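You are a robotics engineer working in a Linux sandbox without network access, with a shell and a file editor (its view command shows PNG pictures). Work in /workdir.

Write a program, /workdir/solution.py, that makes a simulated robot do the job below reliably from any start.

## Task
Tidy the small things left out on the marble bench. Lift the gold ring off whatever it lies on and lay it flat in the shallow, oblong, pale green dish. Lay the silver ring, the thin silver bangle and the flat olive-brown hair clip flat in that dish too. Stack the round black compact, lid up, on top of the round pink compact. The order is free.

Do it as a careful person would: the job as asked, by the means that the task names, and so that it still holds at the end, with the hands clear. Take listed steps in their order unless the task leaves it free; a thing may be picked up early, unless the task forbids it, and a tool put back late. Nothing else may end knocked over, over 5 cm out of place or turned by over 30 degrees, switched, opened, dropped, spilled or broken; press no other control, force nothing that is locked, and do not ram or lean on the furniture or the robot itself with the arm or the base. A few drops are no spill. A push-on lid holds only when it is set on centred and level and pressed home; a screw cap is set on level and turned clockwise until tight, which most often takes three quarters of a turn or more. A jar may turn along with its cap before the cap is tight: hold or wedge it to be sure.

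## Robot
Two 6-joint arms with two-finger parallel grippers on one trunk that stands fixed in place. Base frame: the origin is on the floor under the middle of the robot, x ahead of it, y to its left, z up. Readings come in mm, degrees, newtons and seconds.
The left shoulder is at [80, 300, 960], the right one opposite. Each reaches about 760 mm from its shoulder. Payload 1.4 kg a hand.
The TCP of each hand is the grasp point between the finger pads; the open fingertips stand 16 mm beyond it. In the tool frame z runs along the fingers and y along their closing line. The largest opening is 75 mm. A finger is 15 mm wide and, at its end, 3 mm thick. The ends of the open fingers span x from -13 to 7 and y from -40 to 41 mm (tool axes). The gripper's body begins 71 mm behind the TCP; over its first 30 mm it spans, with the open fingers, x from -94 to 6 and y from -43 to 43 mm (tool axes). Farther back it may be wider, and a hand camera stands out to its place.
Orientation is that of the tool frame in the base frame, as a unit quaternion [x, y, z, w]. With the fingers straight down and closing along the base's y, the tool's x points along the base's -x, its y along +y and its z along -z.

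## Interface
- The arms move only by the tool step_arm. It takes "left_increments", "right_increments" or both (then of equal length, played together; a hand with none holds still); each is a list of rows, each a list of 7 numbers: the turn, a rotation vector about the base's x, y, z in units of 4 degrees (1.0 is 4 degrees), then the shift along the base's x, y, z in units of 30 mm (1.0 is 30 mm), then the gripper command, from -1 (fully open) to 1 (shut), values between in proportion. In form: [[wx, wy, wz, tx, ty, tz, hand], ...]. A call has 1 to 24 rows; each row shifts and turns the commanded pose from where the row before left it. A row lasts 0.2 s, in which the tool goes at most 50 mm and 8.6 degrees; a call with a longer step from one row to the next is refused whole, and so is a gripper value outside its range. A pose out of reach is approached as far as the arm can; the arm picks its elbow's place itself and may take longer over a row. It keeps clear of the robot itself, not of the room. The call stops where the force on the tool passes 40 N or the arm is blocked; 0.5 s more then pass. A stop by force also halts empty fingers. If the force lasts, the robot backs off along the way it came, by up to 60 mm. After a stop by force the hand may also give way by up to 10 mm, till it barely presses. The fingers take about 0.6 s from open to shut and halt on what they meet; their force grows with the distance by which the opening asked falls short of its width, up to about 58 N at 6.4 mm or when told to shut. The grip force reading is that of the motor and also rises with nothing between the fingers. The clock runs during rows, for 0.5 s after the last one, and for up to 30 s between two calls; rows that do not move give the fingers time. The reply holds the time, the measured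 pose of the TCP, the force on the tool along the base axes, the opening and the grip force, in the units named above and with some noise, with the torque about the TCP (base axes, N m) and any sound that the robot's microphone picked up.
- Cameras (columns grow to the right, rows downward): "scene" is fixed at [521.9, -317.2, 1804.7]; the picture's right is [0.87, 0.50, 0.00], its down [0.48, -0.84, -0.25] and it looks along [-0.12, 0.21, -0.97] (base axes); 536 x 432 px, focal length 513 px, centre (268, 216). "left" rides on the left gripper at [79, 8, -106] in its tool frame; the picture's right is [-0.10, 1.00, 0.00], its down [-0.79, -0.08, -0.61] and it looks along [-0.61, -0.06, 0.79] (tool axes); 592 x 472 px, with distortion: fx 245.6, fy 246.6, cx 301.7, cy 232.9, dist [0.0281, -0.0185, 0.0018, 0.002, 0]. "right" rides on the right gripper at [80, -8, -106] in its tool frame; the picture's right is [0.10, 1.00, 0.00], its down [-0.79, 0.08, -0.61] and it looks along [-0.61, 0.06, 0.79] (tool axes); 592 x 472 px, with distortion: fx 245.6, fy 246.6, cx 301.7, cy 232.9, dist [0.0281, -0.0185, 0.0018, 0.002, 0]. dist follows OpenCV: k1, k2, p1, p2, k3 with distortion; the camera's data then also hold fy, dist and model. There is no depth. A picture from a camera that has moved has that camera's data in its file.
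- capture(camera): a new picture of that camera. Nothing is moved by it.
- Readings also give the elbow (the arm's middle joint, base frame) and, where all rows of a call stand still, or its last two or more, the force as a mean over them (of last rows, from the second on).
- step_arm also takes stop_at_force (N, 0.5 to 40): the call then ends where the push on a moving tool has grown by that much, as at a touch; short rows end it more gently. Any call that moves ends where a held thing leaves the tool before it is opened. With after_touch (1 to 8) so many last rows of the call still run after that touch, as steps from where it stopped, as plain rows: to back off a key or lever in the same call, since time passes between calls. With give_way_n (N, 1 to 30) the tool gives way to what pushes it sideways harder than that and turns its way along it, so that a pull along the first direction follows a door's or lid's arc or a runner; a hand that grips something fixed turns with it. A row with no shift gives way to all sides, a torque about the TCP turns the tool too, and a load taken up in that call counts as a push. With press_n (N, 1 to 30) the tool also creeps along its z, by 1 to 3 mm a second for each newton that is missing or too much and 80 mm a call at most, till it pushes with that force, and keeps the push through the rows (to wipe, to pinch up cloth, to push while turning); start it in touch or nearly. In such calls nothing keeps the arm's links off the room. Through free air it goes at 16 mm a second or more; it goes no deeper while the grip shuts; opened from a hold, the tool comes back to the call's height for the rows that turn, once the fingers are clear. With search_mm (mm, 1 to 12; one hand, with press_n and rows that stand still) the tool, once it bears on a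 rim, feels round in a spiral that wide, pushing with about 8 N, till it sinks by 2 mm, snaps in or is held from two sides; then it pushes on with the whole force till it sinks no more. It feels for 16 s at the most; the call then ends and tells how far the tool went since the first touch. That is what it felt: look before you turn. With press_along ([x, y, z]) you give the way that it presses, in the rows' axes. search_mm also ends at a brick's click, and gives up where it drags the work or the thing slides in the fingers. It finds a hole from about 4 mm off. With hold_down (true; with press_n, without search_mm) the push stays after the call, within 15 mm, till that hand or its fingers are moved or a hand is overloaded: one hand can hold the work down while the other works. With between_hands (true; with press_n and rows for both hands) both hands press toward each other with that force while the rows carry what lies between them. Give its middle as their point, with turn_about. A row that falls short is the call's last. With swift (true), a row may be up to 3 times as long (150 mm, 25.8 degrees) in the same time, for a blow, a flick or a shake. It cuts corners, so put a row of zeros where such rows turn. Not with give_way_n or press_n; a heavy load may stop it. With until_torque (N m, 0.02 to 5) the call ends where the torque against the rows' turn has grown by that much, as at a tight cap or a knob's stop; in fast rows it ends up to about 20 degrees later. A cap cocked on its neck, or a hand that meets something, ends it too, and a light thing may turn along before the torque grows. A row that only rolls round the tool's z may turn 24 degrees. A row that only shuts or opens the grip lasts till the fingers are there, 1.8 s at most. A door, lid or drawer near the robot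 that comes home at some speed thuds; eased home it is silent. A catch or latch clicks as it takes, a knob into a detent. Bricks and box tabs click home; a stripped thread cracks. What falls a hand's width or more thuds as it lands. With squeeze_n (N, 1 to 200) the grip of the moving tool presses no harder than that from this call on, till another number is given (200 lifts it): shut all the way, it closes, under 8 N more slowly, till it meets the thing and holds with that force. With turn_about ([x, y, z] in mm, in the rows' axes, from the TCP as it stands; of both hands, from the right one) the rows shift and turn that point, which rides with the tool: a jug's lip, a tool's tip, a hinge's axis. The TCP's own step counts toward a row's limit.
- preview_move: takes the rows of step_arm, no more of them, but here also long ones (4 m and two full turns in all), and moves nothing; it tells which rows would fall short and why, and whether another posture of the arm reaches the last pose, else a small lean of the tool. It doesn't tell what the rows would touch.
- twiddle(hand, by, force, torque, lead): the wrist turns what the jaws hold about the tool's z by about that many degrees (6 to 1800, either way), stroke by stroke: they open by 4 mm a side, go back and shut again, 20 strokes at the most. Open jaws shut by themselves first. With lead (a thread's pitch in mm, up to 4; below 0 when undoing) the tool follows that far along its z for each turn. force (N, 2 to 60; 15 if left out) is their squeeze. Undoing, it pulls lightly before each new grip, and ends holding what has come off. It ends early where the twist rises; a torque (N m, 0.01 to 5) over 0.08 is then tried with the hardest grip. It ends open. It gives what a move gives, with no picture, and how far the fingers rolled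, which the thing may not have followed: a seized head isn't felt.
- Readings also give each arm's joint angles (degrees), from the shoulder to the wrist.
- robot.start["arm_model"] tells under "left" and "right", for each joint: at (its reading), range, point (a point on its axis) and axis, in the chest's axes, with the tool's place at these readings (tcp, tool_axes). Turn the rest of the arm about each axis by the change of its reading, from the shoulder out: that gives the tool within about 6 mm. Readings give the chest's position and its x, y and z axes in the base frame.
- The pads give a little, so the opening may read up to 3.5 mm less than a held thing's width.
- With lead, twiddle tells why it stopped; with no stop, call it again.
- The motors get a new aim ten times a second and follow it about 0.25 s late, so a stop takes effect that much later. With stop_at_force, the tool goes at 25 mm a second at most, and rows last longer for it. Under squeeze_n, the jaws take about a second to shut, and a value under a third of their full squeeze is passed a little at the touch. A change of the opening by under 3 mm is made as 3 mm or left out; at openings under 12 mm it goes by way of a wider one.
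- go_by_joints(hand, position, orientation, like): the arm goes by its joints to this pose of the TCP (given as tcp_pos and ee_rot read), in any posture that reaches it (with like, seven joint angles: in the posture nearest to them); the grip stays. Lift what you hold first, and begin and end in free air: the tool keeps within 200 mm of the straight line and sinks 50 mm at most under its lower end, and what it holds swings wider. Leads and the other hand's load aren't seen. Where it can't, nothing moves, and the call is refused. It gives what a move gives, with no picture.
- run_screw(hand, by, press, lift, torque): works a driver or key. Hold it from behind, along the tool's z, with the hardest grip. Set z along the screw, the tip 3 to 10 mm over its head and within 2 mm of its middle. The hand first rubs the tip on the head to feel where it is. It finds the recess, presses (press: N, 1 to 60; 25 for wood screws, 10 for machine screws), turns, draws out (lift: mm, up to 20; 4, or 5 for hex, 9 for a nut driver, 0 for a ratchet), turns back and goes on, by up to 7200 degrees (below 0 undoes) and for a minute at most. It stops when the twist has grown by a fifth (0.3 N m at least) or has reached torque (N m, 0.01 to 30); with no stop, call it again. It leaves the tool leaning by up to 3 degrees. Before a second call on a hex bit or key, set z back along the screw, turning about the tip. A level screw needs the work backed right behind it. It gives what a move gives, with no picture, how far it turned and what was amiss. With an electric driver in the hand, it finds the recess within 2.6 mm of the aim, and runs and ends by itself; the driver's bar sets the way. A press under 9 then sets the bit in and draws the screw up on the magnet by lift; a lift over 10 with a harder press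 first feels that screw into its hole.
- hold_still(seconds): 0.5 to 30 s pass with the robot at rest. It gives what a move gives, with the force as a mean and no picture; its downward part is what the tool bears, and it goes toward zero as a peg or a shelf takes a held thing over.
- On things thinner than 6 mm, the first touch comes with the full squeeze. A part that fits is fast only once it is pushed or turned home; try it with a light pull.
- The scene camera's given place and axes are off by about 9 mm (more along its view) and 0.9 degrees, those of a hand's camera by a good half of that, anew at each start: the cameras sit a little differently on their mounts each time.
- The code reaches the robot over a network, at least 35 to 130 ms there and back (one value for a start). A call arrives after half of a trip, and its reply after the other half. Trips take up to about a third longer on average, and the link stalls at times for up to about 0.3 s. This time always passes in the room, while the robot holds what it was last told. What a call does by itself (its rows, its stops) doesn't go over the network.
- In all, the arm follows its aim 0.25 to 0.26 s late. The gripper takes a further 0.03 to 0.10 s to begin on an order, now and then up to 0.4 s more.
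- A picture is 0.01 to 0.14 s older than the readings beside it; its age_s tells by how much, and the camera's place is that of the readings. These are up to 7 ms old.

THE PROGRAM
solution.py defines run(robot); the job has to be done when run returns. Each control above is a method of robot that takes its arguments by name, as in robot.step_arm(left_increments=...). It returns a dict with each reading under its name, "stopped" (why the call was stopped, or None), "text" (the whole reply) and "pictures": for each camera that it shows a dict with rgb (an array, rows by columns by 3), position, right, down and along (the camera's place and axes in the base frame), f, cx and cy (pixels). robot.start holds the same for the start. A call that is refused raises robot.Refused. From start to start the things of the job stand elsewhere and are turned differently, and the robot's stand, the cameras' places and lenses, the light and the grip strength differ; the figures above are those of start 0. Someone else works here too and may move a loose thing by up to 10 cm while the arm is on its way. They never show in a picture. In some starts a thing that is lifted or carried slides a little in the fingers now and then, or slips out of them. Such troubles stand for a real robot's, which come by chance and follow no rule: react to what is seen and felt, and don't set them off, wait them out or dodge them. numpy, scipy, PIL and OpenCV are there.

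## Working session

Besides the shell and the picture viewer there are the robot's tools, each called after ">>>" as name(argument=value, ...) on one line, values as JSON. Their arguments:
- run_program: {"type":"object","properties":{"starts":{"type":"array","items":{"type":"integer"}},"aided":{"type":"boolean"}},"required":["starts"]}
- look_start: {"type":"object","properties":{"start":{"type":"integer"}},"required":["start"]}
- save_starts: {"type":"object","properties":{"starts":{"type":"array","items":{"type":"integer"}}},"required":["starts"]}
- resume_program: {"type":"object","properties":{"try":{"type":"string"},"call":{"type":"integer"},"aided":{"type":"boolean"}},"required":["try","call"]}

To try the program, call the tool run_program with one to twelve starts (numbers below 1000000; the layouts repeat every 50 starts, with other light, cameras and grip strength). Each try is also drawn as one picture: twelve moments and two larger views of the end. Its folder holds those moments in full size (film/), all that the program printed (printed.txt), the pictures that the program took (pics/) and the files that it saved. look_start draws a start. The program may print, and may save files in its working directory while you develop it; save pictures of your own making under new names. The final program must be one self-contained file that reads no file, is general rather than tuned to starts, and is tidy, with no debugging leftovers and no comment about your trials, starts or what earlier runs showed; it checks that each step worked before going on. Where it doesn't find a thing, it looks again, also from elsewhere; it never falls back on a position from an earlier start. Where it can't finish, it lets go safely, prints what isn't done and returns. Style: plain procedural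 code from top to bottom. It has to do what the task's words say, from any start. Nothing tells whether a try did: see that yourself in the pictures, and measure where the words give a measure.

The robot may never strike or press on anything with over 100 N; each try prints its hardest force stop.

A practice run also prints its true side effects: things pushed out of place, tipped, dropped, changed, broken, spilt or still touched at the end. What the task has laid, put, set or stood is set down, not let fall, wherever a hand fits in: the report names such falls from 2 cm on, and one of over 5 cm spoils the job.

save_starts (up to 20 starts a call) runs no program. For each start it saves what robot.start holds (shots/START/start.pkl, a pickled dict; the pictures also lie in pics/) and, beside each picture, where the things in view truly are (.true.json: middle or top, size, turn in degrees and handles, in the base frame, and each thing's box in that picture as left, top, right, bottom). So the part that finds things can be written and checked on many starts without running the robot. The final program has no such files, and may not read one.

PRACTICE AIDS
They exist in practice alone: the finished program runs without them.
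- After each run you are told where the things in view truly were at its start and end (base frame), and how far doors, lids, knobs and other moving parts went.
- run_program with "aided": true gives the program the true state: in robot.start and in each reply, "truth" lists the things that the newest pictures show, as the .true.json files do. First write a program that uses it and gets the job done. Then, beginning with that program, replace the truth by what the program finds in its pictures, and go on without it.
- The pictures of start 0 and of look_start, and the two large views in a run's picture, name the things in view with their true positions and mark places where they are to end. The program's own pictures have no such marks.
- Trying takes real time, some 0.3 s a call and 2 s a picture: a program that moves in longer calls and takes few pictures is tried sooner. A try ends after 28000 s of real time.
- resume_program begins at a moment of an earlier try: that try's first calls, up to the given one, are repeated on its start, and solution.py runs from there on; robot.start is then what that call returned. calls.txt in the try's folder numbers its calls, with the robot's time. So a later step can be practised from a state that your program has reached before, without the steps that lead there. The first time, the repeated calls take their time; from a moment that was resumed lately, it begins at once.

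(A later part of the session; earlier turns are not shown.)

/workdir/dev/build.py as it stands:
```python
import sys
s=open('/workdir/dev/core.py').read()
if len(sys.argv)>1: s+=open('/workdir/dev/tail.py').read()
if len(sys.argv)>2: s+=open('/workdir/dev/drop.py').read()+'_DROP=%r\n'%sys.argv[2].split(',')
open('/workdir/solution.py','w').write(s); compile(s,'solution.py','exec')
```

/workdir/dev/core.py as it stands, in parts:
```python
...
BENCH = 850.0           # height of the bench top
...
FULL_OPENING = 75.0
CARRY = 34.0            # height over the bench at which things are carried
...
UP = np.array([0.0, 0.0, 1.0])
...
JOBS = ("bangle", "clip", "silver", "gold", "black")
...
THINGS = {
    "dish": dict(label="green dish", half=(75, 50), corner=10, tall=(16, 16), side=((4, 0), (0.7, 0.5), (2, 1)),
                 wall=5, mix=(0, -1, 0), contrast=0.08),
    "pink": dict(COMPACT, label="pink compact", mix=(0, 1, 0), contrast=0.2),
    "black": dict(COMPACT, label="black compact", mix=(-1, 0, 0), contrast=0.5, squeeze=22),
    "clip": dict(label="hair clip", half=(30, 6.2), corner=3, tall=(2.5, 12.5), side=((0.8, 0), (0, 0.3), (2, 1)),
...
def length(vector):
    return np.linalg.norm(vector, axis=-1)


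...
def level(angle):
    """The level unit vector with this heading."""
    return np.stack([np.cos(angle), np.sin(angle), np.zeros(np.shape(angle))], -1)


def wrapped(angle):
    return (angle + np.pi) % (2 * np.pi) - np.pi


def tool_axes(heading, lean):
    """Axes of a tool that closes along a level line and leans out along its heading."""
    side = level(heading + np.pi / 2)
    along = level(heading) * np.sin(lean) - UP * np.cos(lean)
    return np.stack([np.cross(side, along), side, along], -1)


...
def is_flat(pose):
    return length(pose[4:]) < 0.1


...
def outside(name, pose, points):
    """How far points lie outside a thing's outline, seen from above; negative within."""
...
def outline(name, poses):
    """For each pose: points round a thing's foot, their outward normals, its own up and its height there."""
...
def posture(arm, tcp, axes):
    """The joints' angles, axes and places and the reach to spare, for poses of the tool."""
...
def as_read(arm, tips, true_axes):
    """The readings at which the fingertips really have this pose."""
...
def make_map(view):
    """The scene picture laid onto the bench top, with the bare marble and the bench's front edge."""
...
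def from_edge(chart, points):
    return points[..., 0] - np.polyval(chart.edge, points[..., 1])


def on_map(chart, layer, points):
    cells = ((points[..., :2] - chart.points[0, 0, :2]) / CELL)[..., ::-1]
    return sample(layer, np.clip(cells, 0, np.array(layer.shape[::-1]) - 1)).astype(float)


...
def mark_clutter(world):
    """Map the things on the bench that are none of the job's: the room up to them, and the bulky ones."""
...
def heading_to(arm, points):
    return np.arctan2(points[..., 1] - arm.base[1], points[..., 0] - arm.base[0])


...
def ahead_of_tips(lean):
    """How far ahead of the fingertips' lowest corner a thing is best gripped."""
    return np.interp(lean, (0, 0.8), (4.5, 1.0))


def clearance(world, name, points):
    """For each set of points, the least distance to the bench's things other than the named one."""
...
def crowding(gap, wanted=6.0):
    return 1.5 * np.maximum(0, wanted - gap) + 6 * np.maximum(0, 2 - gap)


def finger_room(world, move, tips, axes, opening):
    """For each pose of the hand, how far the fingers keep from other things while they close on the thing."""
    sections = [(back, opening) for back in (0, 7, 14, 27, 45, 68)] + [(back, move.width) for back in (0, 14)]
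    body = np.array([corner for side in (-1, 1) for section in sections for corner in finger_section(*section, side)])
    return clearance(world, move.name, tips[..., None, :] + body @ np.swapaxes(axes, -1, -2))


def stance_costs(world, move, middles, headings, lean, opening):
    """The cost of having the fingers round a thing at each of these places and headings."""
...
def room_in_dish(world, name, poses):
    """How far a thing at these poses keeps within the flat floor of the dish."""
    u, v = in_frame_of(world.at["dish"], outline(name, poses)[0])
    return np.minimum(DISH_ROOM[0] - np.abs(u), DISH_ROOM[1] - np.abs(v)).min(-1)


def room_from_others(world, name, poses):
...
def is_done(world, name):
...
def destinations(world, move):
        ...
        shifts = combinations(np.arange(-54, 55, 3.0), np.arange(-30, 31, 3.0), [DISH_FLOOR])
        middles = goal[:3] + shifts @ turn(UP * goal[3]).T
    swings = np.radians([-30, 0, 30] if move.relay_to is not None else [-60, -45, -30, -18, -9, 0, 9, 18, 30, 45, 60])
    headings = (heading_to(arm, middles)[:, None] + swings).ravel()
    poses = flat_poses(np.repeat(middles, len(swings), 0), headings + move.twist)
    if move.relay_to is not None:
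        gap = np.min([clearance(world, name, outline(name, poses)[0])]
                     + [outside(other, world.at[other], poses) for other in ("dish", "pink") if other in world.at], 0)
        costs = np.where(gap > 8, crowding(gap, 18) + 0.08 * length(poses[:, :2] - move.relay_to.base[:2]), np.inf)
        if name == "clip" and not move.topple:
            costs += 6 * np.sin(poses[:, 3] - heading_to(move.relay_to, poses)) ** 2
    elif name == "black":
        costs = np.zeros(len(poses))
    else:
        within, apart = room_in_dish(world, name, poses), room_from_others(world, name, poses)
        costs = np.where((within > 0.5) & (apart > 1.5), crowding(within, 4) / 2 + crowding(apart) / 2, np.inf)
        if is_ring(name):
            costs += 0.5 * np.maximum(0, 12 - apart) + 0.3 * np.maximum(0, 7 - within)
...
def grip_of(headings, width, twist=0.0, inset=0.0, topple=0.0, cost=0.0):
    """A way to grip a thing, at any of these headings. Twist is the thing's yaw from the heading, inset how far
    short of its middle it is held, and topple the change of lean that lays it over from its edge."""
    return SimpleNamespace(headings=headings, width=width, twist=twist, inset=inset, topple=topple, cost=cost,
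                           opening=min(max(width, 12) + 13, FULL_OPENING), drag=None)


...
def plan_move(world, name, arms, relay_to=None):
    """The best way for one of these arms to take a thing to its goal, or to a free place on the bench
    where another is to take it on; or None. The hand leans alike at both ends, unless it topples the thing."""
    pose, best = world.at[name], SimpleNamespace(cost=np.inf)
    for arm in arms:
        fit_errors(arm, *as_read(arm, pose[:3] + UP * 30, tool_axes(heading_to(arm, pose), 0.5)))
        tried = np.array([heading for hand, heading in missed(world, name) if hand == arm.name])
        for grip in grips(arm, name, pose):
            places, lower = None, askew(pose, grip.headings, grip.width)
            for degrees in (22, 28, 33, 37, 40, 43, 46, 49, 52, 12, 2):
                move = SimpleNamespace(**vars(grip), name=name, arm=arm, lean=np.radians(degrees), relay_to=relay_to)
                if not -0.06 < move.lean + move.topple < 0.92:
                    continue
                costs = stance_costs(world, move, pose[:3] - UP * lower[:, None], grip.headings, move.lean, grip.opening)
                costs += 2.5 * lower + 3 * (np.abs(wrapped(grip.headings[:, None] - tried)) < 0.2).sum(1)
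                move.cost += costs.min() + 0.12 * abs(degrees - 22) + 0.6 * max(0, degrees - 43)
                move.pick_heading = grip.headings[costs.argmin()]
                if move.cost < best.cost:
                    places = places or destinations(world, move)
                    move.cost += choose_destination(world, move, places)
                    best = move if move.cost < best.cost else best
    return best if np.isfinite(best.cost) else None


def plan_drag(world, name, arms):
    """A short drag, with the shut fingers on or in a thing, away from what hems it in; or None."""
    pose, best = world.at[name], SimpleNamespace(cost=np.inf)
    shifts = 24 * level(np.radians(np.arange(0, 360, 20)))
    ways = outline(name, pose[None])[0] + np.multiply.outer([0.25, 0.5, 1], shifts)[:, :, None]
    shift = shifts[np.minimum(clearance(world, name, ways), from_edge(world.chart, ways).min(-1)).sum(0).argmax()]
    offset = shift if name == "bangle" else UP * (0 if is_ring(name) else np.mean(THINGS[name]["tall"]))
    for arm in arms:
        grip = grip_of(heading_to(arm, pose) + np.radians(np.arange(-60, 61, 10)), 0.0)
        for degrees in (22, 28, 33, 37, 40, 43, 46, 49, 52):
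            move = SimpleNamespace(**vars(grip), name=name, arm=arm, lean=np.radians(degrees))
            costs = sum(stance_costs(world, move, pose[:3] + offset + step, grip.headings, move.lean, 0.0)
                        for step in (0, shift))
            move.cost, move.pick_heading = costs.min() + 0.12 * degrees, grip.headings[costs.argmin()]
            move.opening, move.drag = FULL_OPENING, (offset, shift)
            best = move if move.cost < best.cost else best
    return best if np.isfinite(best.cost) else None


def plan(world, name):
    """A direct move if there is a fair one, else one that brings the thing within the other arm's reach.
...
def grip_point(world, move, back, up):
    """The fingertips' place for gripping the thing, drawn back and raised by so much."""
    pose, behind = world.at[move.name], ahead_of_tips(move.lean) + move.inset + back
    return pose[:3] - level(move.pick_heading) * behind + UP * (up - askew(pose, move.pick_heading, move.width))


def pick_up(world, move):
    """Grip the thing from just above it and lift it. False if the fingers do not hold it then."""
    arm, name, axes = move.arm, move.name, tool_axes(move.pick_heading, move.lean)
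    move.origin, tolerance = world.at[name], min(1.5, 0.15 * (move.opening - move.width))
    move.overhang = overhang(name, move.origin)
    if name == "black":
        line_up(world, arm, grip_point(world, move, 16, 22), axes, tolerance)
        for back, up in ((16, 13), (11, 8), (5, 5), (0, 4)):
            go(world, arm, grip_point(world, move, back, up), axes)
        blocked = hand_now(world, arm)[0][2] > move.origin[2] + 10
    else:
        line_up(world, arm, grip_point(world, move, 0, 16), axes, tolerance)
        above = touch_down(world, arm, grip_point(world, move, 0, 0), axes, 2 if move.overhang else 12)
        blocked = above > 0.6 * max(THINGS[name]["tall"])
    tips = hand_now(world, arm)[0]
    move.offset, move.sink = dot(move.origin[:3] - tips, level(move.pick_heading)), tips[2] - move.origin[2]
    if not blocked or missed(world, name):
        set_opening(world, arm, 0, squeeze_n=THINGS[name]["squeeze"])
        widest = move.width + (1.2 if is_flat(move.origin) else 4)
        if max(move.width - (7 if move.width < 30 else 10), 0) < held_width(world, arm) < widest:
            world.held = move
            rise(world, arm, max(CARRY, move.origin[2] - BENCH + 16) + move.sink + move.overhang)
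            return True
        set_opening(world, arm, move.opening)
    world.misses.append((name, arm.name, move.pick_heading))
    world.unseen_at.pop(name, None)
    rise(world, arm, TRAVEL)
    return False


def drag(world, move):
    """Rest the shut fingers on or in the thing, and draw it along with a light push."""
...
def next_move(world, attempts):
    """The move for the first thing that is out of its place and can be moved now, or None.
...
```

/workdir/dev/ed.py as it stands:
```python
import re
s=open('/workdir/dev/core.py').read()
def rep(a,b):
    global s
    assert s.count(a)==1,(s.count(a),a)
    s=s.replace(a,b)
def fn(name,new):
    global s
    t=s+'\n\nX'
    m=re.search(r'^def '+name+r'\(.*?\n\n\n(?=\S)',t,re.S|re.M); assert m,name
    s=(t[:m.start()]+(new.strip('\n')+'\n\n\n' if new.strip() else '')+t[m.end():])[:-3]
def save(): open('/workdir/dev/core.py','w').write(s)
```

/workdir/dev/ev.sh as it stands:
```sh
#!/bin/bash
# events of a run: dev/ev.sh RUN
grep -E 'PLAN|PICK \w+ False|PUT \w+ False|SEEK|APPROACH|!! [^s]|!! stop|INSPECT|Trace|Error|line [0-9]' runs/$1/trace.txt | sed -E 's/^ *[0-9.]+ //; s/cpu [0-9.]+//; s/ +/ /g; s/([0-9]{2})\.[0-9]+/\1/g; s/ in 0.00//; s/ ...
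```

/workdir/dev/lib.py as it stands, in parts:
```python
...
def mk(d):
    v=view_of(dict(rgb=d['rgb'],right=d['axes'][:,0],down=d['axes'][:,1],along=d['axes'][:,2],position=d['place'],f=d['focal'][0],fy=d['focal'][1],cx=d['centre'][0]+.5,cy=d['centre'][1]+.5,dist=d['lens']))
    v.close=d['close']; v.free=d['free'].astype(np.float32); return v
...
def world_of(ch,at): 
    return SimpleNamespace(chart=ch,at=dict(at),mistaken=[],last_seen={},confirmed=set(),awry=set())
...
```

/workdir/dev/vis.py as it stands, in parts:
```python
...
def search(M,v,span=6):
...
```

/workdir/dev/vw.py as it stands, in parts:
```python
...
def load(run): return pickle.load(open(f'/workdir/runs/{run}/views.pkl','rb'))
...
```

```bash
cd /workdir; python3 dev/chk.py 023; for r in 104 106 109 114; do echo == $r; dev/ev.sh 023_start$r; done
```

```text
start100 b 2/1 c 3/5 s 28/13 g 8/1 stack 2.2 dz 18 | fit 0.57 F 12
start101 b 4/7 c 3/11 s 23/14 g 8/8 stack 1.0 dz 18 | fit 0.73 F 12
start102 b 3/8 c 4/9 s 21/13 g 12/9 stack 1.0 dz 18 | fit 0.71 F 10
start103 b 4/6 c 2/7 s 22/15 g 14/6 stack 1.4 dz 18 | fit 0.80 F 13
start104 b 3/8 c 4/11 s 28/14 g 1/9 stack 2.2 dz 18 | fit 0.63 F 15 ; c110 PLAN gold left cost 42.80 lea
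start105 b 2/10 c 12/0 s 26/13 g 8/0 stack 2.2 dz 18 | fit 0.68 F 15
start106 b 3/6 c 9/16 s 22/15 g 5/6 stack 2.0 dz 18 | fit 0.61 F 13 ; c65 !! stop 5 (left hand ; c65 PUT clip False ; c143 PICK gold False 36.00 z 69.73 ; c185 !! stop 7 (left han ; c185 PUT black False
start107 b 5/9 c 8/6 s 22/13 g 10/6 stack 2.0 dz 18 | fit 0.84 F 12 ; c19 APPROACH failed bangle
start108 b 5/5 c 1/13 s 24/16 g 6/6 stack 2.2 dz 18 | fit 0.78 F 12
start109 b 3/11 c 4/12 s 24/15 g 7/12 stack 1.0 dz 18 | fit 0.80 F 13 ; c59 !! stop 11 (right ha ; c59 PUT clip False ; c60 !! stop 1 (right han
start114 b 4/6 c 8/10 s 20/12 g 3/7 stack 2.0 dz 18 | fit 0.57 F 16 ; c110 PLAN gold left cost 42.85 lea
start119 b 6/8 c -0/10 s 25/13 g 14/8 stack 3.6 dz 18 | fit 0.63 F 16
== 104
c16 PLAN bangle right cost 11 lean 49 w 66 pick 9 place [658 -61 854 22d] h 22 
c46 PLAN clip left cost 17 lean 49 w 12 in 16 pick -29 place [656 1.1 854 162d] h -18 
c78 PLAN silver right cost 9.02 lean 49 w 23 pick 18 place [662 -58 854 22d] h 22 
c110 PLAN gold left cost 42 lean 43 w 22 pick -30 place [522 -100 850 -41d] h -41 RELAY 
c143 PLAN gold right cost 39 lean 46 w 22 pick 23 place [635 -17 854 26d] h 26 
c171 PLAN black left cost 2.52 lean 43 w 70 pick -10 place [547 19 868 -30d] h -30 
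c207 INSPECT done: ['bangle', 'clip', 'silver', 'gold', 'black'] missing []
== 106
c18 PLAN bangle right cost 3.67 lean 43 w 66 pick 6 place [559 -21 854 47d] h 47 
c48 PLAN clip left cost 4.41 lean 33 w 12 pick 1 place [554 52 854 -9d] h -9 
c65 !!  5 (left hand): slip
c65 PUT clip False
c70 SEEK clip [529 157 850 -5d]
c70 PLAN clip left cost 4.39 lean 33 w 12 pick -5 place [553 54 854 -8d] h -8 
c99 PLAN silver right cost 2.52 lean 43 w 23 pick 21 place [563 -23 854 29d] h 29 
c128 PLAN gold left cost 4.89 lean 33 w 22 pick -31 place [534 21 854 -30d] h -30 
c143 PICK gold False 36 z 69
c143 PLAN gold left cost 5.00 lean 33 w 22 pick -46 place [534 21 854 -30d] h -30 
c173 PLAN black left cost 0.72 lean 28 w 70 pick -10 place [440 67 868 -31d] h -31 
c185 !!  7 (left hand): slip
c185 PUT black False
c190 SEEK black [563 214 850 0d]
c190 PLAN black left cost 0.55 lean 22 w 70 pick -10 place [440 67 868 -31d] h -31 
c224 INSPECT done: ['bangle', 'clip', 'silver', 'gold', 'black'] missing []
== 109
c16 PLAN bangle right cost 1.44 lean 22 w 66 pick 23 place [514 -126 854 51d] h 51 
c43 PLAN clip right cost 5.51 lean 40 w 12 pick 16 place [512 -51 854 179d] h -1 
c59 !!  11 (right hand): slip
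c59 PUT clip False
c60 !!  1 (right hand): slip
c64 SEEK clip [513 -48 854 179d]
c64 PLAN clip right cost 21 lean 22 w 12 in 16 pick -1 place [508 -52 854 191d] h 11 
c92 PLAN silver right cost 0.00 lean 22 w 23 pick -0 place [517 -129 854 20d] h 20 
c120 PLAN gold right cost 2.57 lean 37 w 22 pick 38 place [534 -77 854 43d] h 43 
c147 PLAN black left cost 0.72 lean 28 w 70 pick -22 place [400 -37 868 -45d] h -45 
c183 INSPECT done: ['bangle', 'clip', 'silver', 'gold', 'black'] missing []
== 114
c18 PLAN bangle right cost 26 lean 49 w 66 pick -5 place [647 -46 854 23d] h 23 
c46 PLAN clip left cost 23 lean 49 w 12 in 16 pick 76 place [647 14 854 163d] h -17 
c79 PLAN silver right cost 16 lean 49 w 23 pick 19 place [643 -48 854 23d] h 23 
c110 PLAN gold left cost 42 lean 43 w 22 pick -29 place [510 -76 850 -40d] h -40 RELAY 
c143 PLAN gold left cost 51 lean 49 w 22 pick -40 place [625 -3.0 854 -19d] h -19 
c174 PLAN black left cost 3.12 lean 43 w 70 pick -1 place [536 35 868 -29d] h -29 
c206 INSPECT done: ['bangle', 'clip', 'silver', 'gold', 'black'] missing []
```

```bash
cd /workdir; grep -E 'PLAN|carry|PUT|PICK|T\[|touch|opening|find (clip|gold)' runs/023_start105/trace.txt | sed -n '14,75p' | cut -c1-140; echo; grep -A22 'c128 PLAN gold' runs/023_start106/trace.txt | cut -c1-130
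```

```text
 78.4 c41 PUT bangle True
 78.4 c41       T[560, -53, 858] y-80 tilt0
 79.5 c43 PLAN clip left cost 17.40 lean 43 w 60 in 0.00 pick 355 place [567.9 -13.8 854.0 28d] h -62   cpu 0.24
 92.3 c48   find clip v9 [555.9 117.8 850.0 445d] (0.95,1.00,1.00) d [-0.4 -0.4]
 96.2 c51   find clip v10 [556.7 117.8 850.0 446d] (0.83,1.00,1.00) d [0.8 0.0]
105.1 c57   touch 2.23 miss fwd 0.3 side 0.5 [0.4, -0.6, 4.9]
107.1 c58   opening 0.00 -> 59.60 14.20
109.1 c59 PICK clip True 59.60 z 30.47
109.1 c59       T[553, 134, 882] y85 tilt1
114.6 c62   carry True w 59.10 T[566, 10, 885] y28 tilt2
126.2 c72   touch 2.56 miss fwd -1.6 side -0.8 [-1.1, 0.5, 1.0]
127.2 c73   opening 68.10 -> 68.30 0.00
131.5 c75 PUT clip True
131.5 c75       T[565, 5, 858] y28 tilt0
132.6 c77   find clip v12 [568.9 -12.5 854.0 28d] (0.96,1.00,1.00) d [-0.5 0.7]
132.6 c77 PLAN silver right cost 1.80 lean 37 w 23.00 in 0.00 pick 30 place [568.3 -73.6 854.0 24d] h 24   cpu 0.25
158.6 c92   touch 1.28 miss fwd -0.2 side -0.8 [-0.6, 0.1, 2.5]
160.4 c93   opening 0.00 -> 22.30 14.90
162.5 c94 PICK silver True 22.10 z 31.74
162.5 c94       T[449, -59, 883] y-93 tilt0
165.4 c95   carry True w 22.10 T[565, -54, 890] y-99 tilt0
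174.3 c102   touch -0.05 miss fwd -0.1 side 0.5 [-2.7, -0.3, 1.1]
175.3 c103   opening 31.10 -> 31.10 0.00
179.6 c105 PUT silver True
179.6 c105       T[564, -58, 857] y-99 tilt0
180.7 c107 PLAN gold left cost 12.86 lean 40 w 22 in 0.00 pick -36 place [548.9 0.6 854.0 -61d] h -61   cpu 0.25
193.9 c112   find gold v17 [452.4 12.2 868.0 0d] (1.00,1.00,1.00) d [0.1 -0.2]
197.3 c115   find gold v18 [452.9 12.3 868.0 0d] (1.00,1.00,1.00) d [0.4 0.1]
206.1 c121   touch 2.63 miss fwd -3.1 side -0.7 [-1.2, 1.4, 0.7]
207.9 c122   opening 0.00 -> 21.20 16.60
209.5 c123 PICK gold True 21.20 z 31.38
209.5 c123       T[447, 30, 881] y-89 tilt2
213.2 c125   carry True w 21.20 T[546, 15, 891] y-114 tilt1
223.3 c133   touch 0.00 miss fwd -0.1 side -1.3 [-1.3, 0.6, 2.1]
224.3 c134   opening 30.20 -> 30.10 0.10
228.5 c136 PUT gold True
228.5 c136       T[549, 16, 857] y-114 tilt0
229.6 c138   find gold v20 [551.2 1.7 854.0 0d] (0.76,1.00,1.00) d [-0.1 0.9]
229.6 c138 PLAN black left cost 0.00 lean 22 w 70 in 0.00 pick -10 place [452.3 13.0 868.0 -36d] h -36   cpu 0.04
245.5 c149   opening 0.00 -> 68.50 20.40
247.5 c150 PICK black True 68.50 z 35.94
247.5 c150       T[440, 249, 886] y-67 tilt1 T[454, 30, 855] y-90 tilt0
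253.2 c152   carry True w 67.90 T[450, 32, 889] y-89 tilt0 T[454, 30, 855] y-90 tilt0
259.2 c157   touch 0.78 miss fwd -1.0 side 0.0 [3.0, -1.0, 2.4]
260.6 c158   opening 77.00 -> 75.00 0.00
264.9 c160 PUT black True
264.9 c160       T[452, 29, 873] y-90 tilt0 T[454, 30, 855] y-90 tilt0
269.4 c165   find clip v25 [568.6 -11.8 854.0 28d] (0.95,1.00,1.00) d [-0.3 0.8]
269.4 c165   find gold v25 [551.5 0.4 854.0 0d] (0.62,1.00,1.00) d [0.3 -1.2]

212.3 c128 PLAN gold left cost 4.89 lean 33 w 22 in 0.00 pick -31 place [534.7 21.5 854.0 -30d] h -30   cpu 0.26
214.3 c129     go z 90.0 elb 66 miss fwd 1.2 side 0.3 up 1.3 F [1.1, 0.8, -1.1]
224.4 c131     go z 88.0 elb 99 miss fwd 1.0 side 0.1 up 0.1 F [-6.5, 4.1, -2.5]
225.5 c133 look 20 l fit 0.73 n 10 tips [425.5 77.8 938.9] roll -0.0 scale 0.004 cpu 0.13
225.5 c133   find gold v20 [440.8 67.9 868.0 0d] (0.96,1.00,1.00) d [0.7 -0.8]
227.8 c134     go z 39.0 elb 102 miss fwd -1.4 side 1.1 up -1.3 F [-0.2, 1.1, 2.0]
228.9 c136 look 21 l fit 0.71 n 11 tips [440.0 67.3 890.1] roll -0.1 scale 0.003 cpu 0.11
228.9 c136   find gold v21 [440.8 67.8 868.0 0d] (1.00,1.00,1.00) d [0.0 -0.1]
230.9 c137     go z 31.1 elb 104 miss fwd 0.8 side 0.5 up 0.2 F [0.3, 0.1, 1.9]
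232.6 c138     go z 23.8 elb 105 miss fwd -0.2 side -0.1 up 1.0 F [1.5, -0.3, 2.6]
234.0 c139     go z 19.3 elb 105 miss fwd -0.6 side -0.0 up -2.4 F [-0.6, 0.0, 2.1]
235.4 c140     go z 18.2 elb 105 miss fwd -0.8 side 0.1 up -3.3 F [-1.4, 1.3, 1.3]
236.2 c141   touch 3.84 miss fwd -0.8 side 0.3 [-1.6, 0.6, 0.4]
238.3 c142     go z 52.0 elb 100 miss fwd 1.6 side -0.2 up 0.9 F [0.7, 0.1, -2.3]
239.7 c143     go z 70.0 elb 97 miss fwd -1.0 side -0.1 up 0.3 F [0.4, 0.5, -1.7]
239.7 c143 PICK gold False 36.00 z 69.73
239.7 c143       T[450, 80, 871] y-90 tilt0
239.7 c143 PLAN gold left cost 5.00 lean 33 w 22 in 0.00 pick -46 place [534.7 21.5 854.0 -30d] h -30   cpu 0.25
241.6 c144     go z 88.0 elb 97 miss fwd 0.7 side 1.0 up -1.0 F [3.3, -3.2, -1.1]
242.7 c146 look 22 l fit 0.75 n 12 tips [424.9 73.5 938.8] roll -0.4 scale 0.005 cpu 0.15
242.7 c146   find gold v22 [441.8 68.4 868.0 0d] (0.99,1.00,1.00) d [1.0 0.7]
245.0 c147     go z 39.0 elb 101 miss fwd -0.1 side 0.7 up -1.0 F [-0.3, -0.9, 1.7]
246.2 c149 look 23 l fit 0.67 n 13 tips [440.2 69.6 890.1] roll 0.1 scale 0.003 cpu 0.12
```

```bash
cd /workdir; cat > dev/w2.py <<'E'
from lib import *; import re,os,collections
T=collections.defaultdict(list)
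for p in sorted(glob.glob('/workdir/runs/0[12]*/trace.txt')):
    run=p.split('/')[-2]
    if int(run[:3])<11 or int(run[:3])==22: continue
    name=None; held=False
    for l in open(p):
        m=re.search(r'PLAN (\w+)',l)
        if m: name=m[1]; held=False
        if 'PICK' in l: held=True
        m=re.search(r' touch (\S+)',l)
        if m and not held and int(run[:3]) not in(17,20): T[name].append(float(m[1]))
    D=load(run); last={}
    for i,(n,k,r,Tr) in enumerate(D['calls']):
        if not Tr or n!='capture': continue
        for t in Tr:
            if 'centre' not in t: continue
            c=np.array(t['centre']); key=t['name']
            if key=='powder compact':
                cs=[u for u in Tr if u['name']==key]
                if 'pk' not in last:
                    if len(cs)<2: continue
                    last['pk']=min((np.array(u['centre']) for u in cs),key=lambda c:c[1])
                key='pink' if length(c-last['pk'])<12 else 'black'
            if key in last and 15<length(c-last[key][0]) and abs(c[2]-last[key][0][2])<1.5 and not any(cc[0]=='step_arm' and cc[2]['left_gripper_force']+cc[2]['right_gripper_force']>5 for cc in D['calls'][last[key][2]:i]):
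                print(run,key,last[key][0][:2],'->',c[:2],'d',np.round(c-last[key][0])[:2],'yaw',round(t['yaw']-last[key][1]))
            last[key]=(c,t['yaw'],i)
for k,v in T.items(): print(k,len(v),np.percentile(v,[0,5,50,95,100]).round(1),sorted(v)[-4:])
E
cd dev; python3 w2.py; ls
```

```text
014_start1 black [533. 221.] -> [585. 210.] d [ 52. -11.] yaw 0
015_start10 black [435. 110.] -> [519.  81.] d [ 84. -29.] yaw -1
015_start7 black [516. 266.] -> [484. 356.] d [-32.  90.] yaw 3
017_start1 black [533. 221.] -> [595. 194.] d [ 62. -27.] yaw 3
017_start5 black [441. 248.] -> [517. 305.] d [76. 57.] yaw 0
019_start5 black [441. 248.] -> [441. 174.] d [  0. -74.] yaw -4
019_start5 black [436. 208.] -> [465.  21.] d [  29. -187.] yaw -74
019_start5 black [465.  21.] -> [436. 208.] d [-29. 187.] yaw 74
019_start5 black [436. 208.] -> [465.  21.] d [  29. -187.] yaw -74
019_start5 black [465.  21.] -> [436. 208.] d [-29. 187.] yaw 74
019_start5 black [436. 208.] -> [465.  21.] d [  29. -187.] yaw -74
020_start52 hair clip [406. 177.] -> [420. 129.] d [ 14. -48.] yaw 2
020_start58 hair clip [449. 235.] -> [440. 144.] d [ -9. -91.] yaw 17
bangle 45 [-1.7  0.9  2.1  3.1  4.3] [3.1, 3.1, 3.14, 4.26]
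clip 45 [0.8 1.  2.  3.  3.2] [2.93, 3.03, 3.16, 3.22]
silver 38 [0.8 1.3 2.4 3.3 3.7] [3.17, 3.31, 3.5, 3.66]
gold 42 [0.  0.9 2.2 3.6 4.8] [3.33, 3.58, 3.84, 4.8]
build.py
c1.py
c2.py
c3.py
c4.py
chk.py
core.py
d1.py
d2.py
d3.py
det.py
drop.py
ds.py
e1.py
e2.py
e3.py
e4.py
e5.py
e6.py
e7.py
e8.py
ed.py
ev.sh
g1.py
j1.py
j2.py
j3.py
j4.py
j5.py
kin.py
lib.py
mkrel.py
mont.py
mv.py
o1.py
p.py
plot.py
q.py
r1.py
resume.py
s1.py
sc.py
show.py
sum.sh
t1.py
tail.py
tr.py
vis.py
vw.py
w1.py
w2.py
```

```bash
cd /workdir/dev; cat > p.py <<'E'
from ed import *
rep('blocked = above > 0.6 * max(THINGS[name]["tall"])','blocked = above > 0.5 * np.mean(THINGS[name]["tall"]) + 2')
fn('plan_drag','''def plan_drag(world, name, arms):
    """A short drag, with the shut fingers on or in a thing, clear of other things and toward the robot; or None."""
    pose, best = world.at[name], SimpleNamespace(cost=np.inf)
    shifts = 24 * level(np.radians(np.arange(0, 360, 20)))
    ways = outline(name, pose[None])[0] + np.multiply.outer([0.25, 0.5, 1], shifts)[:, :, None]
    room = np.minimum(clearance(world, name, ways), from_edge(world.chart, ways).min(-1)).clip(max=20).sum(0)
    far = np.min([length(pose[:3] + shifts - arm.base) for arm in arms], 0)
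    shift = shifts[(room - 0.2 * far).argmax()]
    offset = shift * (name in ("bangle", "black")) + UP * (name in ("clip", "black")) * np.mean(THINGS[name]["tall"])
    for arm in arms:
        grip = grip_of(heading_to(arm, pose) + np.radians(np.arange(-60, 61, 10)), 0.0)
        for degrees in range(22, 59, 3):
            move = SimpleNamespace(**vars(grip), name=name, arm=arm, lean=np.radians(degrees))
            costs = sum(stance_costs(world, move, pose[:3] + offset + step, grip.headings, move.lean, 0.0)
                        for step in (0, shift))
            move.cost, move.pick_heading = costs.min() + 0.12 * degrees, grip.headings[costs.argmin()]
            move.opening, move.drag = FULL_OPENING, (offset, shift)
            best = move if move.cost < best.cost else best
    return best if np.isfinite(best.cost) else None
''')
fn('plan','''def plan_relay(world, name, arms, direct_cost):
    """A move to a place on the bench from which another grip, by either arm, does clearly better; or None."""
    best, best_cost = None, direct_cost - 8
    for arm in arms:
        move = plan_move(world, name, arms, arm)
        if move is not None and move.cost < best_cost:
            onward = plan_move(SimpleNamespace(**{**vars(world), "at": {**world.at, name: move.place}}), name, [arm])
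            if onward is not None and move.cost / 2 + onward.cost < best_cost:
                best, best_cost = move, move.cost / 2 + onward.cost
    return best


def plan(world, name):
    """The next move for a thing, or None. One that leans or stands on its edge is first laid flat on the bench,
    and one that is hemmed in or out of reach is first dragged."""
    arms, pose = [arm for arm in world.arms.values() if arm.calibrated], world.at[name]
    move = plan_move(world, name, arms) if is_flat(pose) else None
    if move is None or (move.cost > 16 and name not in world.relayed):
        move = plan_relay(world, name, arms, np.inf if move is None else move.cost) or move
    if is_done(world, name) or world.dragged.count(name) >= 3:
        return move
    if move is None or finger_room(world, move, grip_point(world, move, 0, 0), tool_axes(move.pick_heading, move.lean),
                                   move.opening) < 0.5:
        return plan_drag(world, name, arms) or move
    return move
''')
save()
E
cp core.py ../bak/core8.py; python3 p.py
cat > pl.py <<'E'
# offline planner simulation with perfect execution: pl.py RUNNO [random N]
from lib import *; import os,time,importlib.util
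cv2.setNumThreads(1)
C=core
if os.environ.get('OLD'):
    sp=importlib.util.spec_from_file_location('old',os.environ['OLD']); C=importlib.util.module_from_spec(sp); sp.loader.exec_module(C)
def mkworld(run):
    D=load(run); d=D['views'][0]; ch=make_map(mk({**d,'free':np.ones_like(d['free'])})); at={}
    for v in D['views'][:6]:
        for n,_,r in v['finds']:
            if r is not None and n not in at: at[n]=r
    w=world_of(ch,at); mark_clutter(w); w.arms={h:SimpleNamespace(**a) for h,a in D['arms'].items()}
    return w
def sim(w,at):
    w.at=dict(at); w.misses=[]; w.dragged=[]; w.relayed=set(); w.fallen=set(); w.confirmed=set(THINGS); att=dict.fromkeys(JOBS,0); s=[]; worst=0
    while True:
        m=C.next_move(w,att)
        if m is None: break
        if m.drag is not None: w.at[m.name]=w.at[m.name]+np.r_[m.drag[1],0,0,0,0]; w.dragged.append(m.name); s.append('%s D%.0f'%(m.name[:3],m.cost)); continue
        w.at[m.name]=m.place
        if m.relay_to: w.relayed.add(m.name)
        s.append('%s %s%s%.0f'%(m.name[:3],m.arm.name[0],'R' if m.relay_to else '',m.cost)); worst=max(worst,m.cost)
    left=[n for n in JOBS if not is_done(w,n)]
    mg=' '.join('%.0f/%.0f'%(room_in_dish(w,n,w.at[n][None])[0],room_from_others(w,n,w.at[n][None])[0]) for n in JOBS[:4])
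    return ', '.join(s)+' | '+mg+(' LEFT %s'%left if left else ''),worst,left
if __name__=='__main__':
  for p in sorted(glob.glob(f'/workdir/runs/{sys.argv[1]}')):
    run=os.path.basename(p); w=mkworld(run); at=dict(w.at); t=time.time()
    if len(sys.argv)<3: print(run[9:],sim(w,at)[0],'%.1fs'%(time.time()-t)); continue
    rng=np.random.default_rng(int(run[9:]))
    for k in range(int(sys.argv[2])):
        a={n:at[n] for n in('dish','pink','gold')}; w.at=a
        for n,sg in(('black',1),('clip',1),('bangle',-1),('silver',-1)):
            while True:
                q=np.array([at['dish'][0]+rng.uniform(-185,115),at['dish'][1]+sg*rng.uniform(40,360),BENCH,rng.uniform(-3.2,3.2)*(n=='clip'),0,0,0]); o=outline(n,q[None])[0]
                if q[0]<665 and from_edge(w.chart,o).min()>15 and min(outside(b,a[b],o).min() for b in a)>15 and on_map(w.chart,w.chart.room,o).min()>15: break
            a[n]=q
        s,worst,left=sim(w,a)
        if worst>40 or left or ' D' in s: print(run[9:],k,s,{n[:3]:a[n][:2].round().astype(int).tolist() for n in left})
E
(OLD=/workdir/bak/core8.py python3 pl.py '023_*' > /tmp/old.txt & python3 pl.py '023_*'; wait; echo; cat /tmp/old.txt)
```

```text
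100 ban r4, cli l9, sil r1, gol r17, bla l2 | 4/7 4/4 26/19 8/4 1.7s
101 ban r3, cli l10, sil r1, gol r7, bla l1 | 5/9 5/11 23/13 5/10 1.0s
102 ban r2, cli l6, sil r1, gol l5, bla l0 | 5/7 4/10 26/16 11/7 1.5s
103 ban r3, cli l8, sil r2, gol r6, bla l2 | 4/9 4/11 23/16 8/10 1.3s
104 ban r11, cli l17, sil r9, gol r35, bla l3 | 4/5 5/5 26/19 5/5 2.3s
105 ban r4, cli l18, sil r2, gol l13, bla l0 | 4/11 9/6 26/19 3/6 1.5s
106 ban r4, cli l4, sil r3, gol l8, bla l1 | 5/7 4/11 23/13 11/7 1.1s
107 ban r2, cli r5, sil r1, gol r4, bla l0 | 4/8 7/11 27/16 11/8 1.5s
108 ban r3, cli l6, sil r2, gol l9, bla l0 | 4/5 7/13 26/19 11/6 1.2s
109 ban r1, cli r5, sil r0, gol r5, bla l0 | 5/7 7/10 24/16 11/7 1.3s
114 ban r24, cli l24, sil r17, gol r42, bla l3 | 4/6 5/6 20/13 2/6 2.8s
119 ban l24, cli l14, sil l5, gol l42, bla l0 | 4/6 5/11 23/16 8/7 1.5s

100 ban r4, cli l9, sil r1, gol r17, bla l2 | 4/7 4/4 26/19 8/4 1.1s
101 ban r3, cli l10, sil r1, gol r7, bla l1 | 5/9 5/11 23/13 5/10 1.2s
102 ban r2, cli l6, sil r1, gol l5, bla l0 | 5/7 4/10 26/16 11/7 1.5s
103 ban r3, cli l8, sil r2, gol r6, bla l2 | 4/9 4/11 23/16 8/10 1.3s
104 ban r11, cli l17, sil r9, gol r35, bla l3 | 4/5 5/5 26/19 5/5 0.9s
105 ban r4, cli l18, sil r2, gol l13, bla l0 | 4/11 9/6 26/19 3/6 0.9s
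106 ban r4, cli l4, sil r3, gol l8, bla l1 | 5/7 4/11 23/13 11/7 1.2s
107 ban r2, cli r5, sil r1, gol r4, bla l0 | 4/8 7/11 27/16 11/8 1.4s
108 ban r3, cli l6, sil r2, gol l9, bla l0 | 4/5 7/13 26/19 11/6 1.1s
109 ban r1, cli r5, sil r0, gol r5, bla l0 | 5/7 7/10 24/16 11/7 1.3s
114 ban r24, cli l24, sil r17, gol r42, bla l3 | 4/6 5/6 20/13 2/6 1.0s
119 ban l24, cli l14, sil l5, gol l42, bla l0 | 4/6 5/11 23/16 8/7 1.0s
```

```bash
cd /workdir/dev; cat > p.py <<'E'
from ed import *
rep('''            if onward is not None and move.cost / 2 + onward.cost < best_cost:
                best, best_cost = move, move.cost / 2 + onward.cost
''','''            if onward is not None and move.cost + onward.cost < best_cost:
                best, best_cost = move, move.cost + onward.cost
''')
rep('''        costs = np.where(gap > 8, crowding(gap, 18) + 0.08 * length(poses[:, :2] - move.relay_to.base[:2]), np.inf)
''','''        far = np.maximum(0, length(poses[:, :2] - move.relay_to.base[:2]) - 450)
        costs = np.where(gap > 8, crowding(gap, 18) + 0.08 * far, np.inf)
''')
save()
E
python3 p.py; (python3 pl.py '023_start10[0-5]' 12 > /tmp/old.txt & python3 pl.py '023_start1[01][46-9]' 12; wait; echo; cat /tmp/old.txt) | sort -u | cut -c1-150
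```

```text
103 4 ban r3, cli l42, sil r2, gol l11, bla l2 | 4/11 12/5 26/13 6/5 {}
104 9 ban r11, cli r20, sil r9, gol r56, bla l2 | 4/3 5/7 26/19 17/3 {}
106 0 ban r4, cli l64, sil r3, gol l7, bla l0 | 5/7 9/8 23/13 11/7 {}
109 11 ban r1, cli D6, cli r26, sil r0, gol r2, bla l0 | 5/11 4/13 24/16 8/11 {}
114 0 ban r23, cli l20, sil r17, gol r42, bla l2 | 4/6 5/6 20/13 2/6 {}
114 1 ban r23, cli lR22, cli l28, sil r17, gol r42, bla l2 | 4/6 5/6 20/13 2/6 {}
114 10 ban r22, cli l20, sil r17, gol r42, bla l2 | 4/6 5/6 20/13 2/6 {}
114 11 ban r22, cli lR17, cli l21, sil r18, gol r42, bla l2 | 4/6 5/6 20/13 2/6 {}
114 2 ban r24, cli lR172, cli l21, sil r17, gol r42, bla l2 | 4/6 5/6 20/13 2/6 {}
114 3 ban r23, cli l22, sil r18, gol r42, bla l2 | 4/6 5/6 20/13 2/6 {}
114 4 ban r24, cli lR15, cli l21, sil r18, gol r42, bla l2 | 4/6 5/6 20/13 2/6 {}
114 5 ban r22, cli l21, sil r18, gol r42, bla l2 | 4/6 5/6 20/13 2/6 {}
114 6 ban r22, cli l20, sil r17, gol r42, bla l2 | 4/6 5/6 20/13 2/6 {}
114 7 ban r23, cli l20, sil r18, gol r42, bla l2 | 4/6 5/6 20/13 2/6 {}
114 9 ban r26, cli l19, sil r17, gol r42, bla l4 | 4/6 5/6 20/13 2/6 {}
119 0 ban rR10, ban l9, cli l13, sil l5, gol l42, bla l0 | 4/6 5/11 23/16 8/7 {}
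119 11 ban rR13, ban l8, cli l14, sil l5, gol l42, bla l1 | 4/6 5/11 23/16 8/7 {}
119 2 ban rR15, ban l8, cli l13, sil l5, gol l42, bla l2 | 4/6 5/11 23/16 8/7 {}
119 3 ban rR10, ban l9, cli l42, sil rR14, sil l6, gol l18, bla l0 | 4/9 8/7 23/16 2/7 {}
119 4 ban rR12, ban l8, cli l14, sil l5, gol l42, bla l1 | 4/6 5/11 23/16 8/7 {}
119 5 ban rR10, ban l9, cli l44, sil l8, gol l21, bla l0 | 4/9 10/5 26/19 2/5 {}
119 6 ban rR11, ban l9, cli l20, sil l15, gol l43, bla l1 | 4/1 5/14 29/16 8/2 {}
119 7 ban rR10, ban l9, cli l14, sil l6, gol l42, bla l1 | 4/6 5/11 23/16 8/7 {}
119 8 ban rR10, ban l9, cli l15, sil rR8, sil l6, gol l42, bla l2 | 4/6 5/11 23/16 8/7 {}
119 9 ban rR10, ban l9, cli l14, sil l15, gol l42, bla l2 | 4/6 5/11 29/16 8/7 {}
```

```bash
cd /workdir/dev; cat > p.py <<'E'
s=open('pl.py').read()
s=s.replace("        w.at[m.name]=m.place\n","""        if m.cost>34 and os.environ.get('WHY'):
            for tag,mid,h,lean,op in(('pick',w.at[m.name][:3],m.pick_heading,m.lean,m.opening),('put',m.place[:3],m.place_heading,m.lean+m.topple,min(m.width+7,75))):
                ax=tool_axes(h,lean); tips=mid-level(h)*(ahead_of_tips(lean)+m.inset); t,a=as_read(m.arm,np.r_[tips[:2],max(tips[2]+16,BENCH+CARRY)],ax)
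                cam=tips-ax@m.arm.tips-8*level(h)
                print('    ',m.name,tag,mid[:2].round(),'rel',(mid-w.at['dish'][:3])[:2].round(),'lean %.0f h %.0f w %.0f spare %.0f finger %.1f cam %.1f/%.1f'%(np.degrees(lean),np.degrees(wrapped(h)),m.width,posture(m.arm,t,a).spare,finger_room(w,m,tips,ax,op),clearance(w,m.name,cam[None])-14,cam[2]-BENCH-14))
        w.at[m.name]=m.place
""")
open('pl.py','w').write(s)
E
python3 p.py; export WHY=1; python3 pl.py '023_start1[01][49]'; python3 pl.py '023_start103' 5;  python3 pl.py '023_start106' 1; python3 pl.py '023_start114' 3 | grep -v gold
```

```text
     gold pick [547.  20.] rel [-114.   60.] lean 49 h 33 w 22 spare 94 finger 49.5 cam 96.9/23.8
     gold put [638. -16.] rel [-24.  24.] lean 49 h 35 w 22 spare 33 finger -0.1 cam 72.1/9.8
104 ban r11, cli l17, sil r9, gol r35, bla l3 | 4/5 5/5 26/19 5/5 2.5s
109 ban r1, cli r5, sil r0, gol r5, bla l0 | 5/7 7/10 24/16 11/7 1.3s
     gold pick [537.  35.] rel [-117.   60.] lean 52 h 35 w 22 spare 87 finger 51.2 cam 92.1/17.5
     gold put [626.  -1.] rel [-27.  24.] lean 52 h 19 w 22 spare 27 finger 0.1 cam 85.0/3.5
114 ban r24, cli l24, sil r17, gol r42, bla l3 | 4/6 5/6 20/13 2/6 3.7s
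     gold pick [545. 105.] rel [-113.   58.] lean 52 h -22 w 22 spare 177 finger 51.3 cam 86.1/21.7
     gold put [680.  24.] rel [ 21. -24.] lean 52 h -6 w 22 spare 19 finger -0.4 cam 10.0/7.7
119 ban l24, cli l14, sil l5, gol l42, bla l0 | 4/6 5/11 23/16 8/7 2.0s
     clip pick [656. 126.] rel [ 79. 151.] lean 49 h -51 w 60 spare 24 finger 0.7 cam 31.6/10.1
     clip put [577.   8.] rel [-0. 33.] lean 49 h -59 w 60 spare 57 finger 5.7 cam 65.9/14.1
103 4 ban r3, cli l42, sil r2, gol l11, bla l2 | 4/11 12/5 26/13 6/5 {}
     clip pick [665.  94.] rel [108.  88.] lean 49 h 15 w 60 spare 16 finger 28.1 cam -1.7/14.3
     clip put [558.  54.] rel [ 1. 48.] lean 49 h -86 w 60 spare 31 finger 5.5 cam 87.2/18.3
106 0 ban r4, cli l64, sil r3, gol l7, bla l0 | 5/7 9/8 23/13 11/7 {}
114 0 ban r23, cli l20, sil r17, gol r42, bla l2 | 4/6 5/6 20/13 2/6 {}
114 1 ban r23, cli lR22, cli l28, sil r17, gol r42, bla l2 | 4/6 5/6 20/13 2/6 {}
     clip pick [664.  98.] rel [ 11. 123.] lean 52 h -46 w 60 spare 17 finger 17.1 cam -15.1/2.9
     clip put [522. 128.] rel [-131.  153.] lean 52 h -50 w 60 spare 148 finger 7.8 cam 69.7/2.9
114 2 ban r24, cli lR172, cli l21, sil r17, gol r42, bla l2 | 4/6 5/6 20/13 2/6 {}
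```

```bash
cd /workdir/dev; cat > p.py <<'E'
from ed import *
rep('''    if is_done(world, name) or world.dragged.count(name) >= 3:
        return move
    if move is None or finger_room(world, move, grip_point(world, move, 0, 0), tool_axes(move.pick_heading, move.lean),
                                   move.opening) < 0.5:
        return plan_drag(world, name, arms) or move
    return move
''','''    pick_cost = np.inf if move is None else move.pick_cost
    if pick_cost > 22 and world.dragged.count(name) < 3 and not is_done(world, name):
        return plan_drag(world, name, arms, pick_cost) or move
    return move
''')
rep('def plan_drag(world, name, arms):','def plan_drag(world, name, arms, most):')
rep('''    """A short drag, with the shut fingers on or in a thing, clear of other things and toward the robot; or None."""
    pose, best = world.at[name], SimpleNamespace(cost=np.inf)
''','''    """A short drag, with the shut fingers on or in a thing, clear of other things and toward the robot.
    None if it would cost more than the given most."""
    pose, best = world.at[name], None
''')
rep('''            move.cost, move.pick_heading = costs.min() + 0.12 * degrees, grip.headings[costs.argmin()]
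            move.opening, move.drag = FULL_OPENING, (offset, shift)
            best = move if move.cost < best.cost else best
    return best if np.isfinite(best.cost) else None
''','''            move.cost, move.pick_heading = costs.min() / 2 + 0.12 * degrees, grip.headings[costs.argmin()]
            move.opening, move.drag = FULL_OPENING, (offset, shift)
            if move.cost < most:
                best, most = move, move.cost
    return best
''')
rep('''                move.cost += costs.min() + 0.12 * abs(degrees - 22) + 0.6 * max(0, degrees - 43)
                move.pick_heading = grip.headings[costs.argmin()]
''','''                move.pick_cost, move.pick_heading = costs.min(), grip.headings[costs.argmin()]
                move.cost += move.pick_cost + 0.12 * abs(degrees - 22) + 0.6 * max(0, degrees - 43)
''')
save()
s=open('pl.py').read()
s=s.replace("if q[0]<665 and","if q[0]<int(os.environ.get('FAR',665)) and").replace("rng.uniform(-185,115)","rng.uniform(-185,115+(int(os.environ.get('FAR',665))>665)*90)").replace("worst=max(worst,m.cost)","worst=max(worst,m.cost*(m.name!='gold' or m.cost>50))")
open('pl.py','w').write(s)
E
python3 p.py; unset WHY; (python3 pl.py '023_start10[0-5]' 12 > /tmp/old.txt & python3 pl.py '023_start1[01][46-9]' 12; wait; cat /tmp/old.txt) | sort -u | cut -c1-150; echo FAR; export FAR=760; (python3 pl.py '023_start10[036]' 10 > /tmp/old.txt & python3 pl.py '023_start11[49]' 10; wait; cat /tmp/old.txt) | sort -u | cut -c1-170
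```

```text
103 4 ban r3, cli l42, sil r2, gol l11, bla l2 | 4/11 12/5 26/13 6/5 {}
104 9 ban r11, cli r20, sil r9, gol r56, bla l2 | 4/3 5/7 26/19 17/3 {}
106 0 ban r4, cli D6, cli l22, sil r3, gol l11, bla l0 | 5/9 8/7 23/13 5/7 {}
109 11 ban r1, cli D6, cli r26, sil r0, gol r2, bla l0 | 5/11 4/13 24/16 8/11 {}
114 2 ban r24, cli D7, cli D6, cli lR20, cli l21, sil r17, gol r42, bla l2 | 4/6 5/6 20/13 2/6 {}
119 3 ban rR10, ban l9, cli l42, sil rR14, sil l6, gol l18, bla l0 | 4/9 8/7 23/16 2/7 {}
119 5 ban rR10, ban l9, cli l44, sil l8, gol l21, bla l0 | 4/9 10/5 26/19 2/5 {}
FAR
100 3 ban D81, ban D12, ban D7, ban r12, cli l8, sil r1, gol r7, bla l2 | 4/11 4/11 27/16 5/11 {}
100 4 ban r4, cli D15, cli l21, sil D83, sil r20, gol r7, bla l1 | 4/6 4/9 26/13 8/7 {}
100 7 ban r4, cli l10, sil r1, gol r17, bla D7, bla l12 | 4/7 4/4 26/19 8/4 {}
103 5 ban r3, sil r4, gol r2, bla l0 | 4/14 -157/99 26/13 8/16 LEFT ['clip'] {'cli': [744, 31]}
103 6 ban r4, cli l10, sil D65, sil r17, gol r9, bla l2 | 4/8 7/11 20/13 5/8 {}
103 8 ban r3, cli D11, cli D7, cli l33, sil r2, gol r5, bla l0 | 4/11 4/15 26/13 5/11 {}
106 0 ban r4, sil r3, gol l1, bla l0 | 5/13 -167/99 23/13 8/28 LEFT ['clip'] {'cli': [752, 94]}
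106 2 ban r4, sil r6, gol l1, bla l3 | 5/13 -190/99 23/13 8/28 LEFT ['clip'] {'cli': [758, 83]}
106 4 ban l3, cli l7, gol l2, bla l1 | 4/13 4/35 -142/99 20/13 LEFT ['silver'] {'sil': [726, -121]}
106 6 ban r4, cli D19, cli l22, sil r3, gol l5, bla l0 | 5/11 4/12 23/13 8/11 {}
106 9 cli l7, sil r13, gol l1, bla l14 | -190/99 7/18 8/35 11/18 LEFT ['bangle'] {'ban': [753, -78]}
114 0 ban r22, cli l20, sil r17, gol r42 | 4/6 5/6 20/13 2/6 LEFT ['black'] {'bla': [752, 60]}
114 1 ban r22, cli lR15, cli l21, sil D140, sil r49, gol r42, bla l2 | 4/6 5/6 26/19 2/6 {}
114 3 ban r24, sil r17, gol l12, bla l2 | 4/13 -82/80 20/13 8/22 LEFT ['clip'] {'cli': [722, 98]}
114 7 ban r39, sil r17, gol l12, bla l7 | 4/13 -81/89 20/13 8/22 LEFT ['clip'] {'cli': [747, 80]}
119 4 ban rR12, ban l9, cli l44, sil rR8, sil l6, gol l21, bla l3 | 4/9 10/5 23/16 2/5 {}
119 6 ban rR13, ban l9, cli l48, sil l5, gol l21, bla l3 | 4/9 10/5 23/16 2/5 {}
119 8 ban rR10, ban l9, cli D14, cli l47, sil rR8, sil l6, gol l18, bla l3 | 4/9 8/7 23/16 2/7 {}
```

```bash
cd /workdir/dev; cat > p.py <<'E'
from ed import *
rep('return plan_drag(world, name, arms, pick_cost) or move','return plan_drag(world, name, arms, min(pick_cost, 90)) or move')
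save()
E
python3 p.py; cp core.py ../bak/core9.py; cd ..; python3 dev/build.py dev bangle,clip,black,silver,gold
```

```text
(no output)
```

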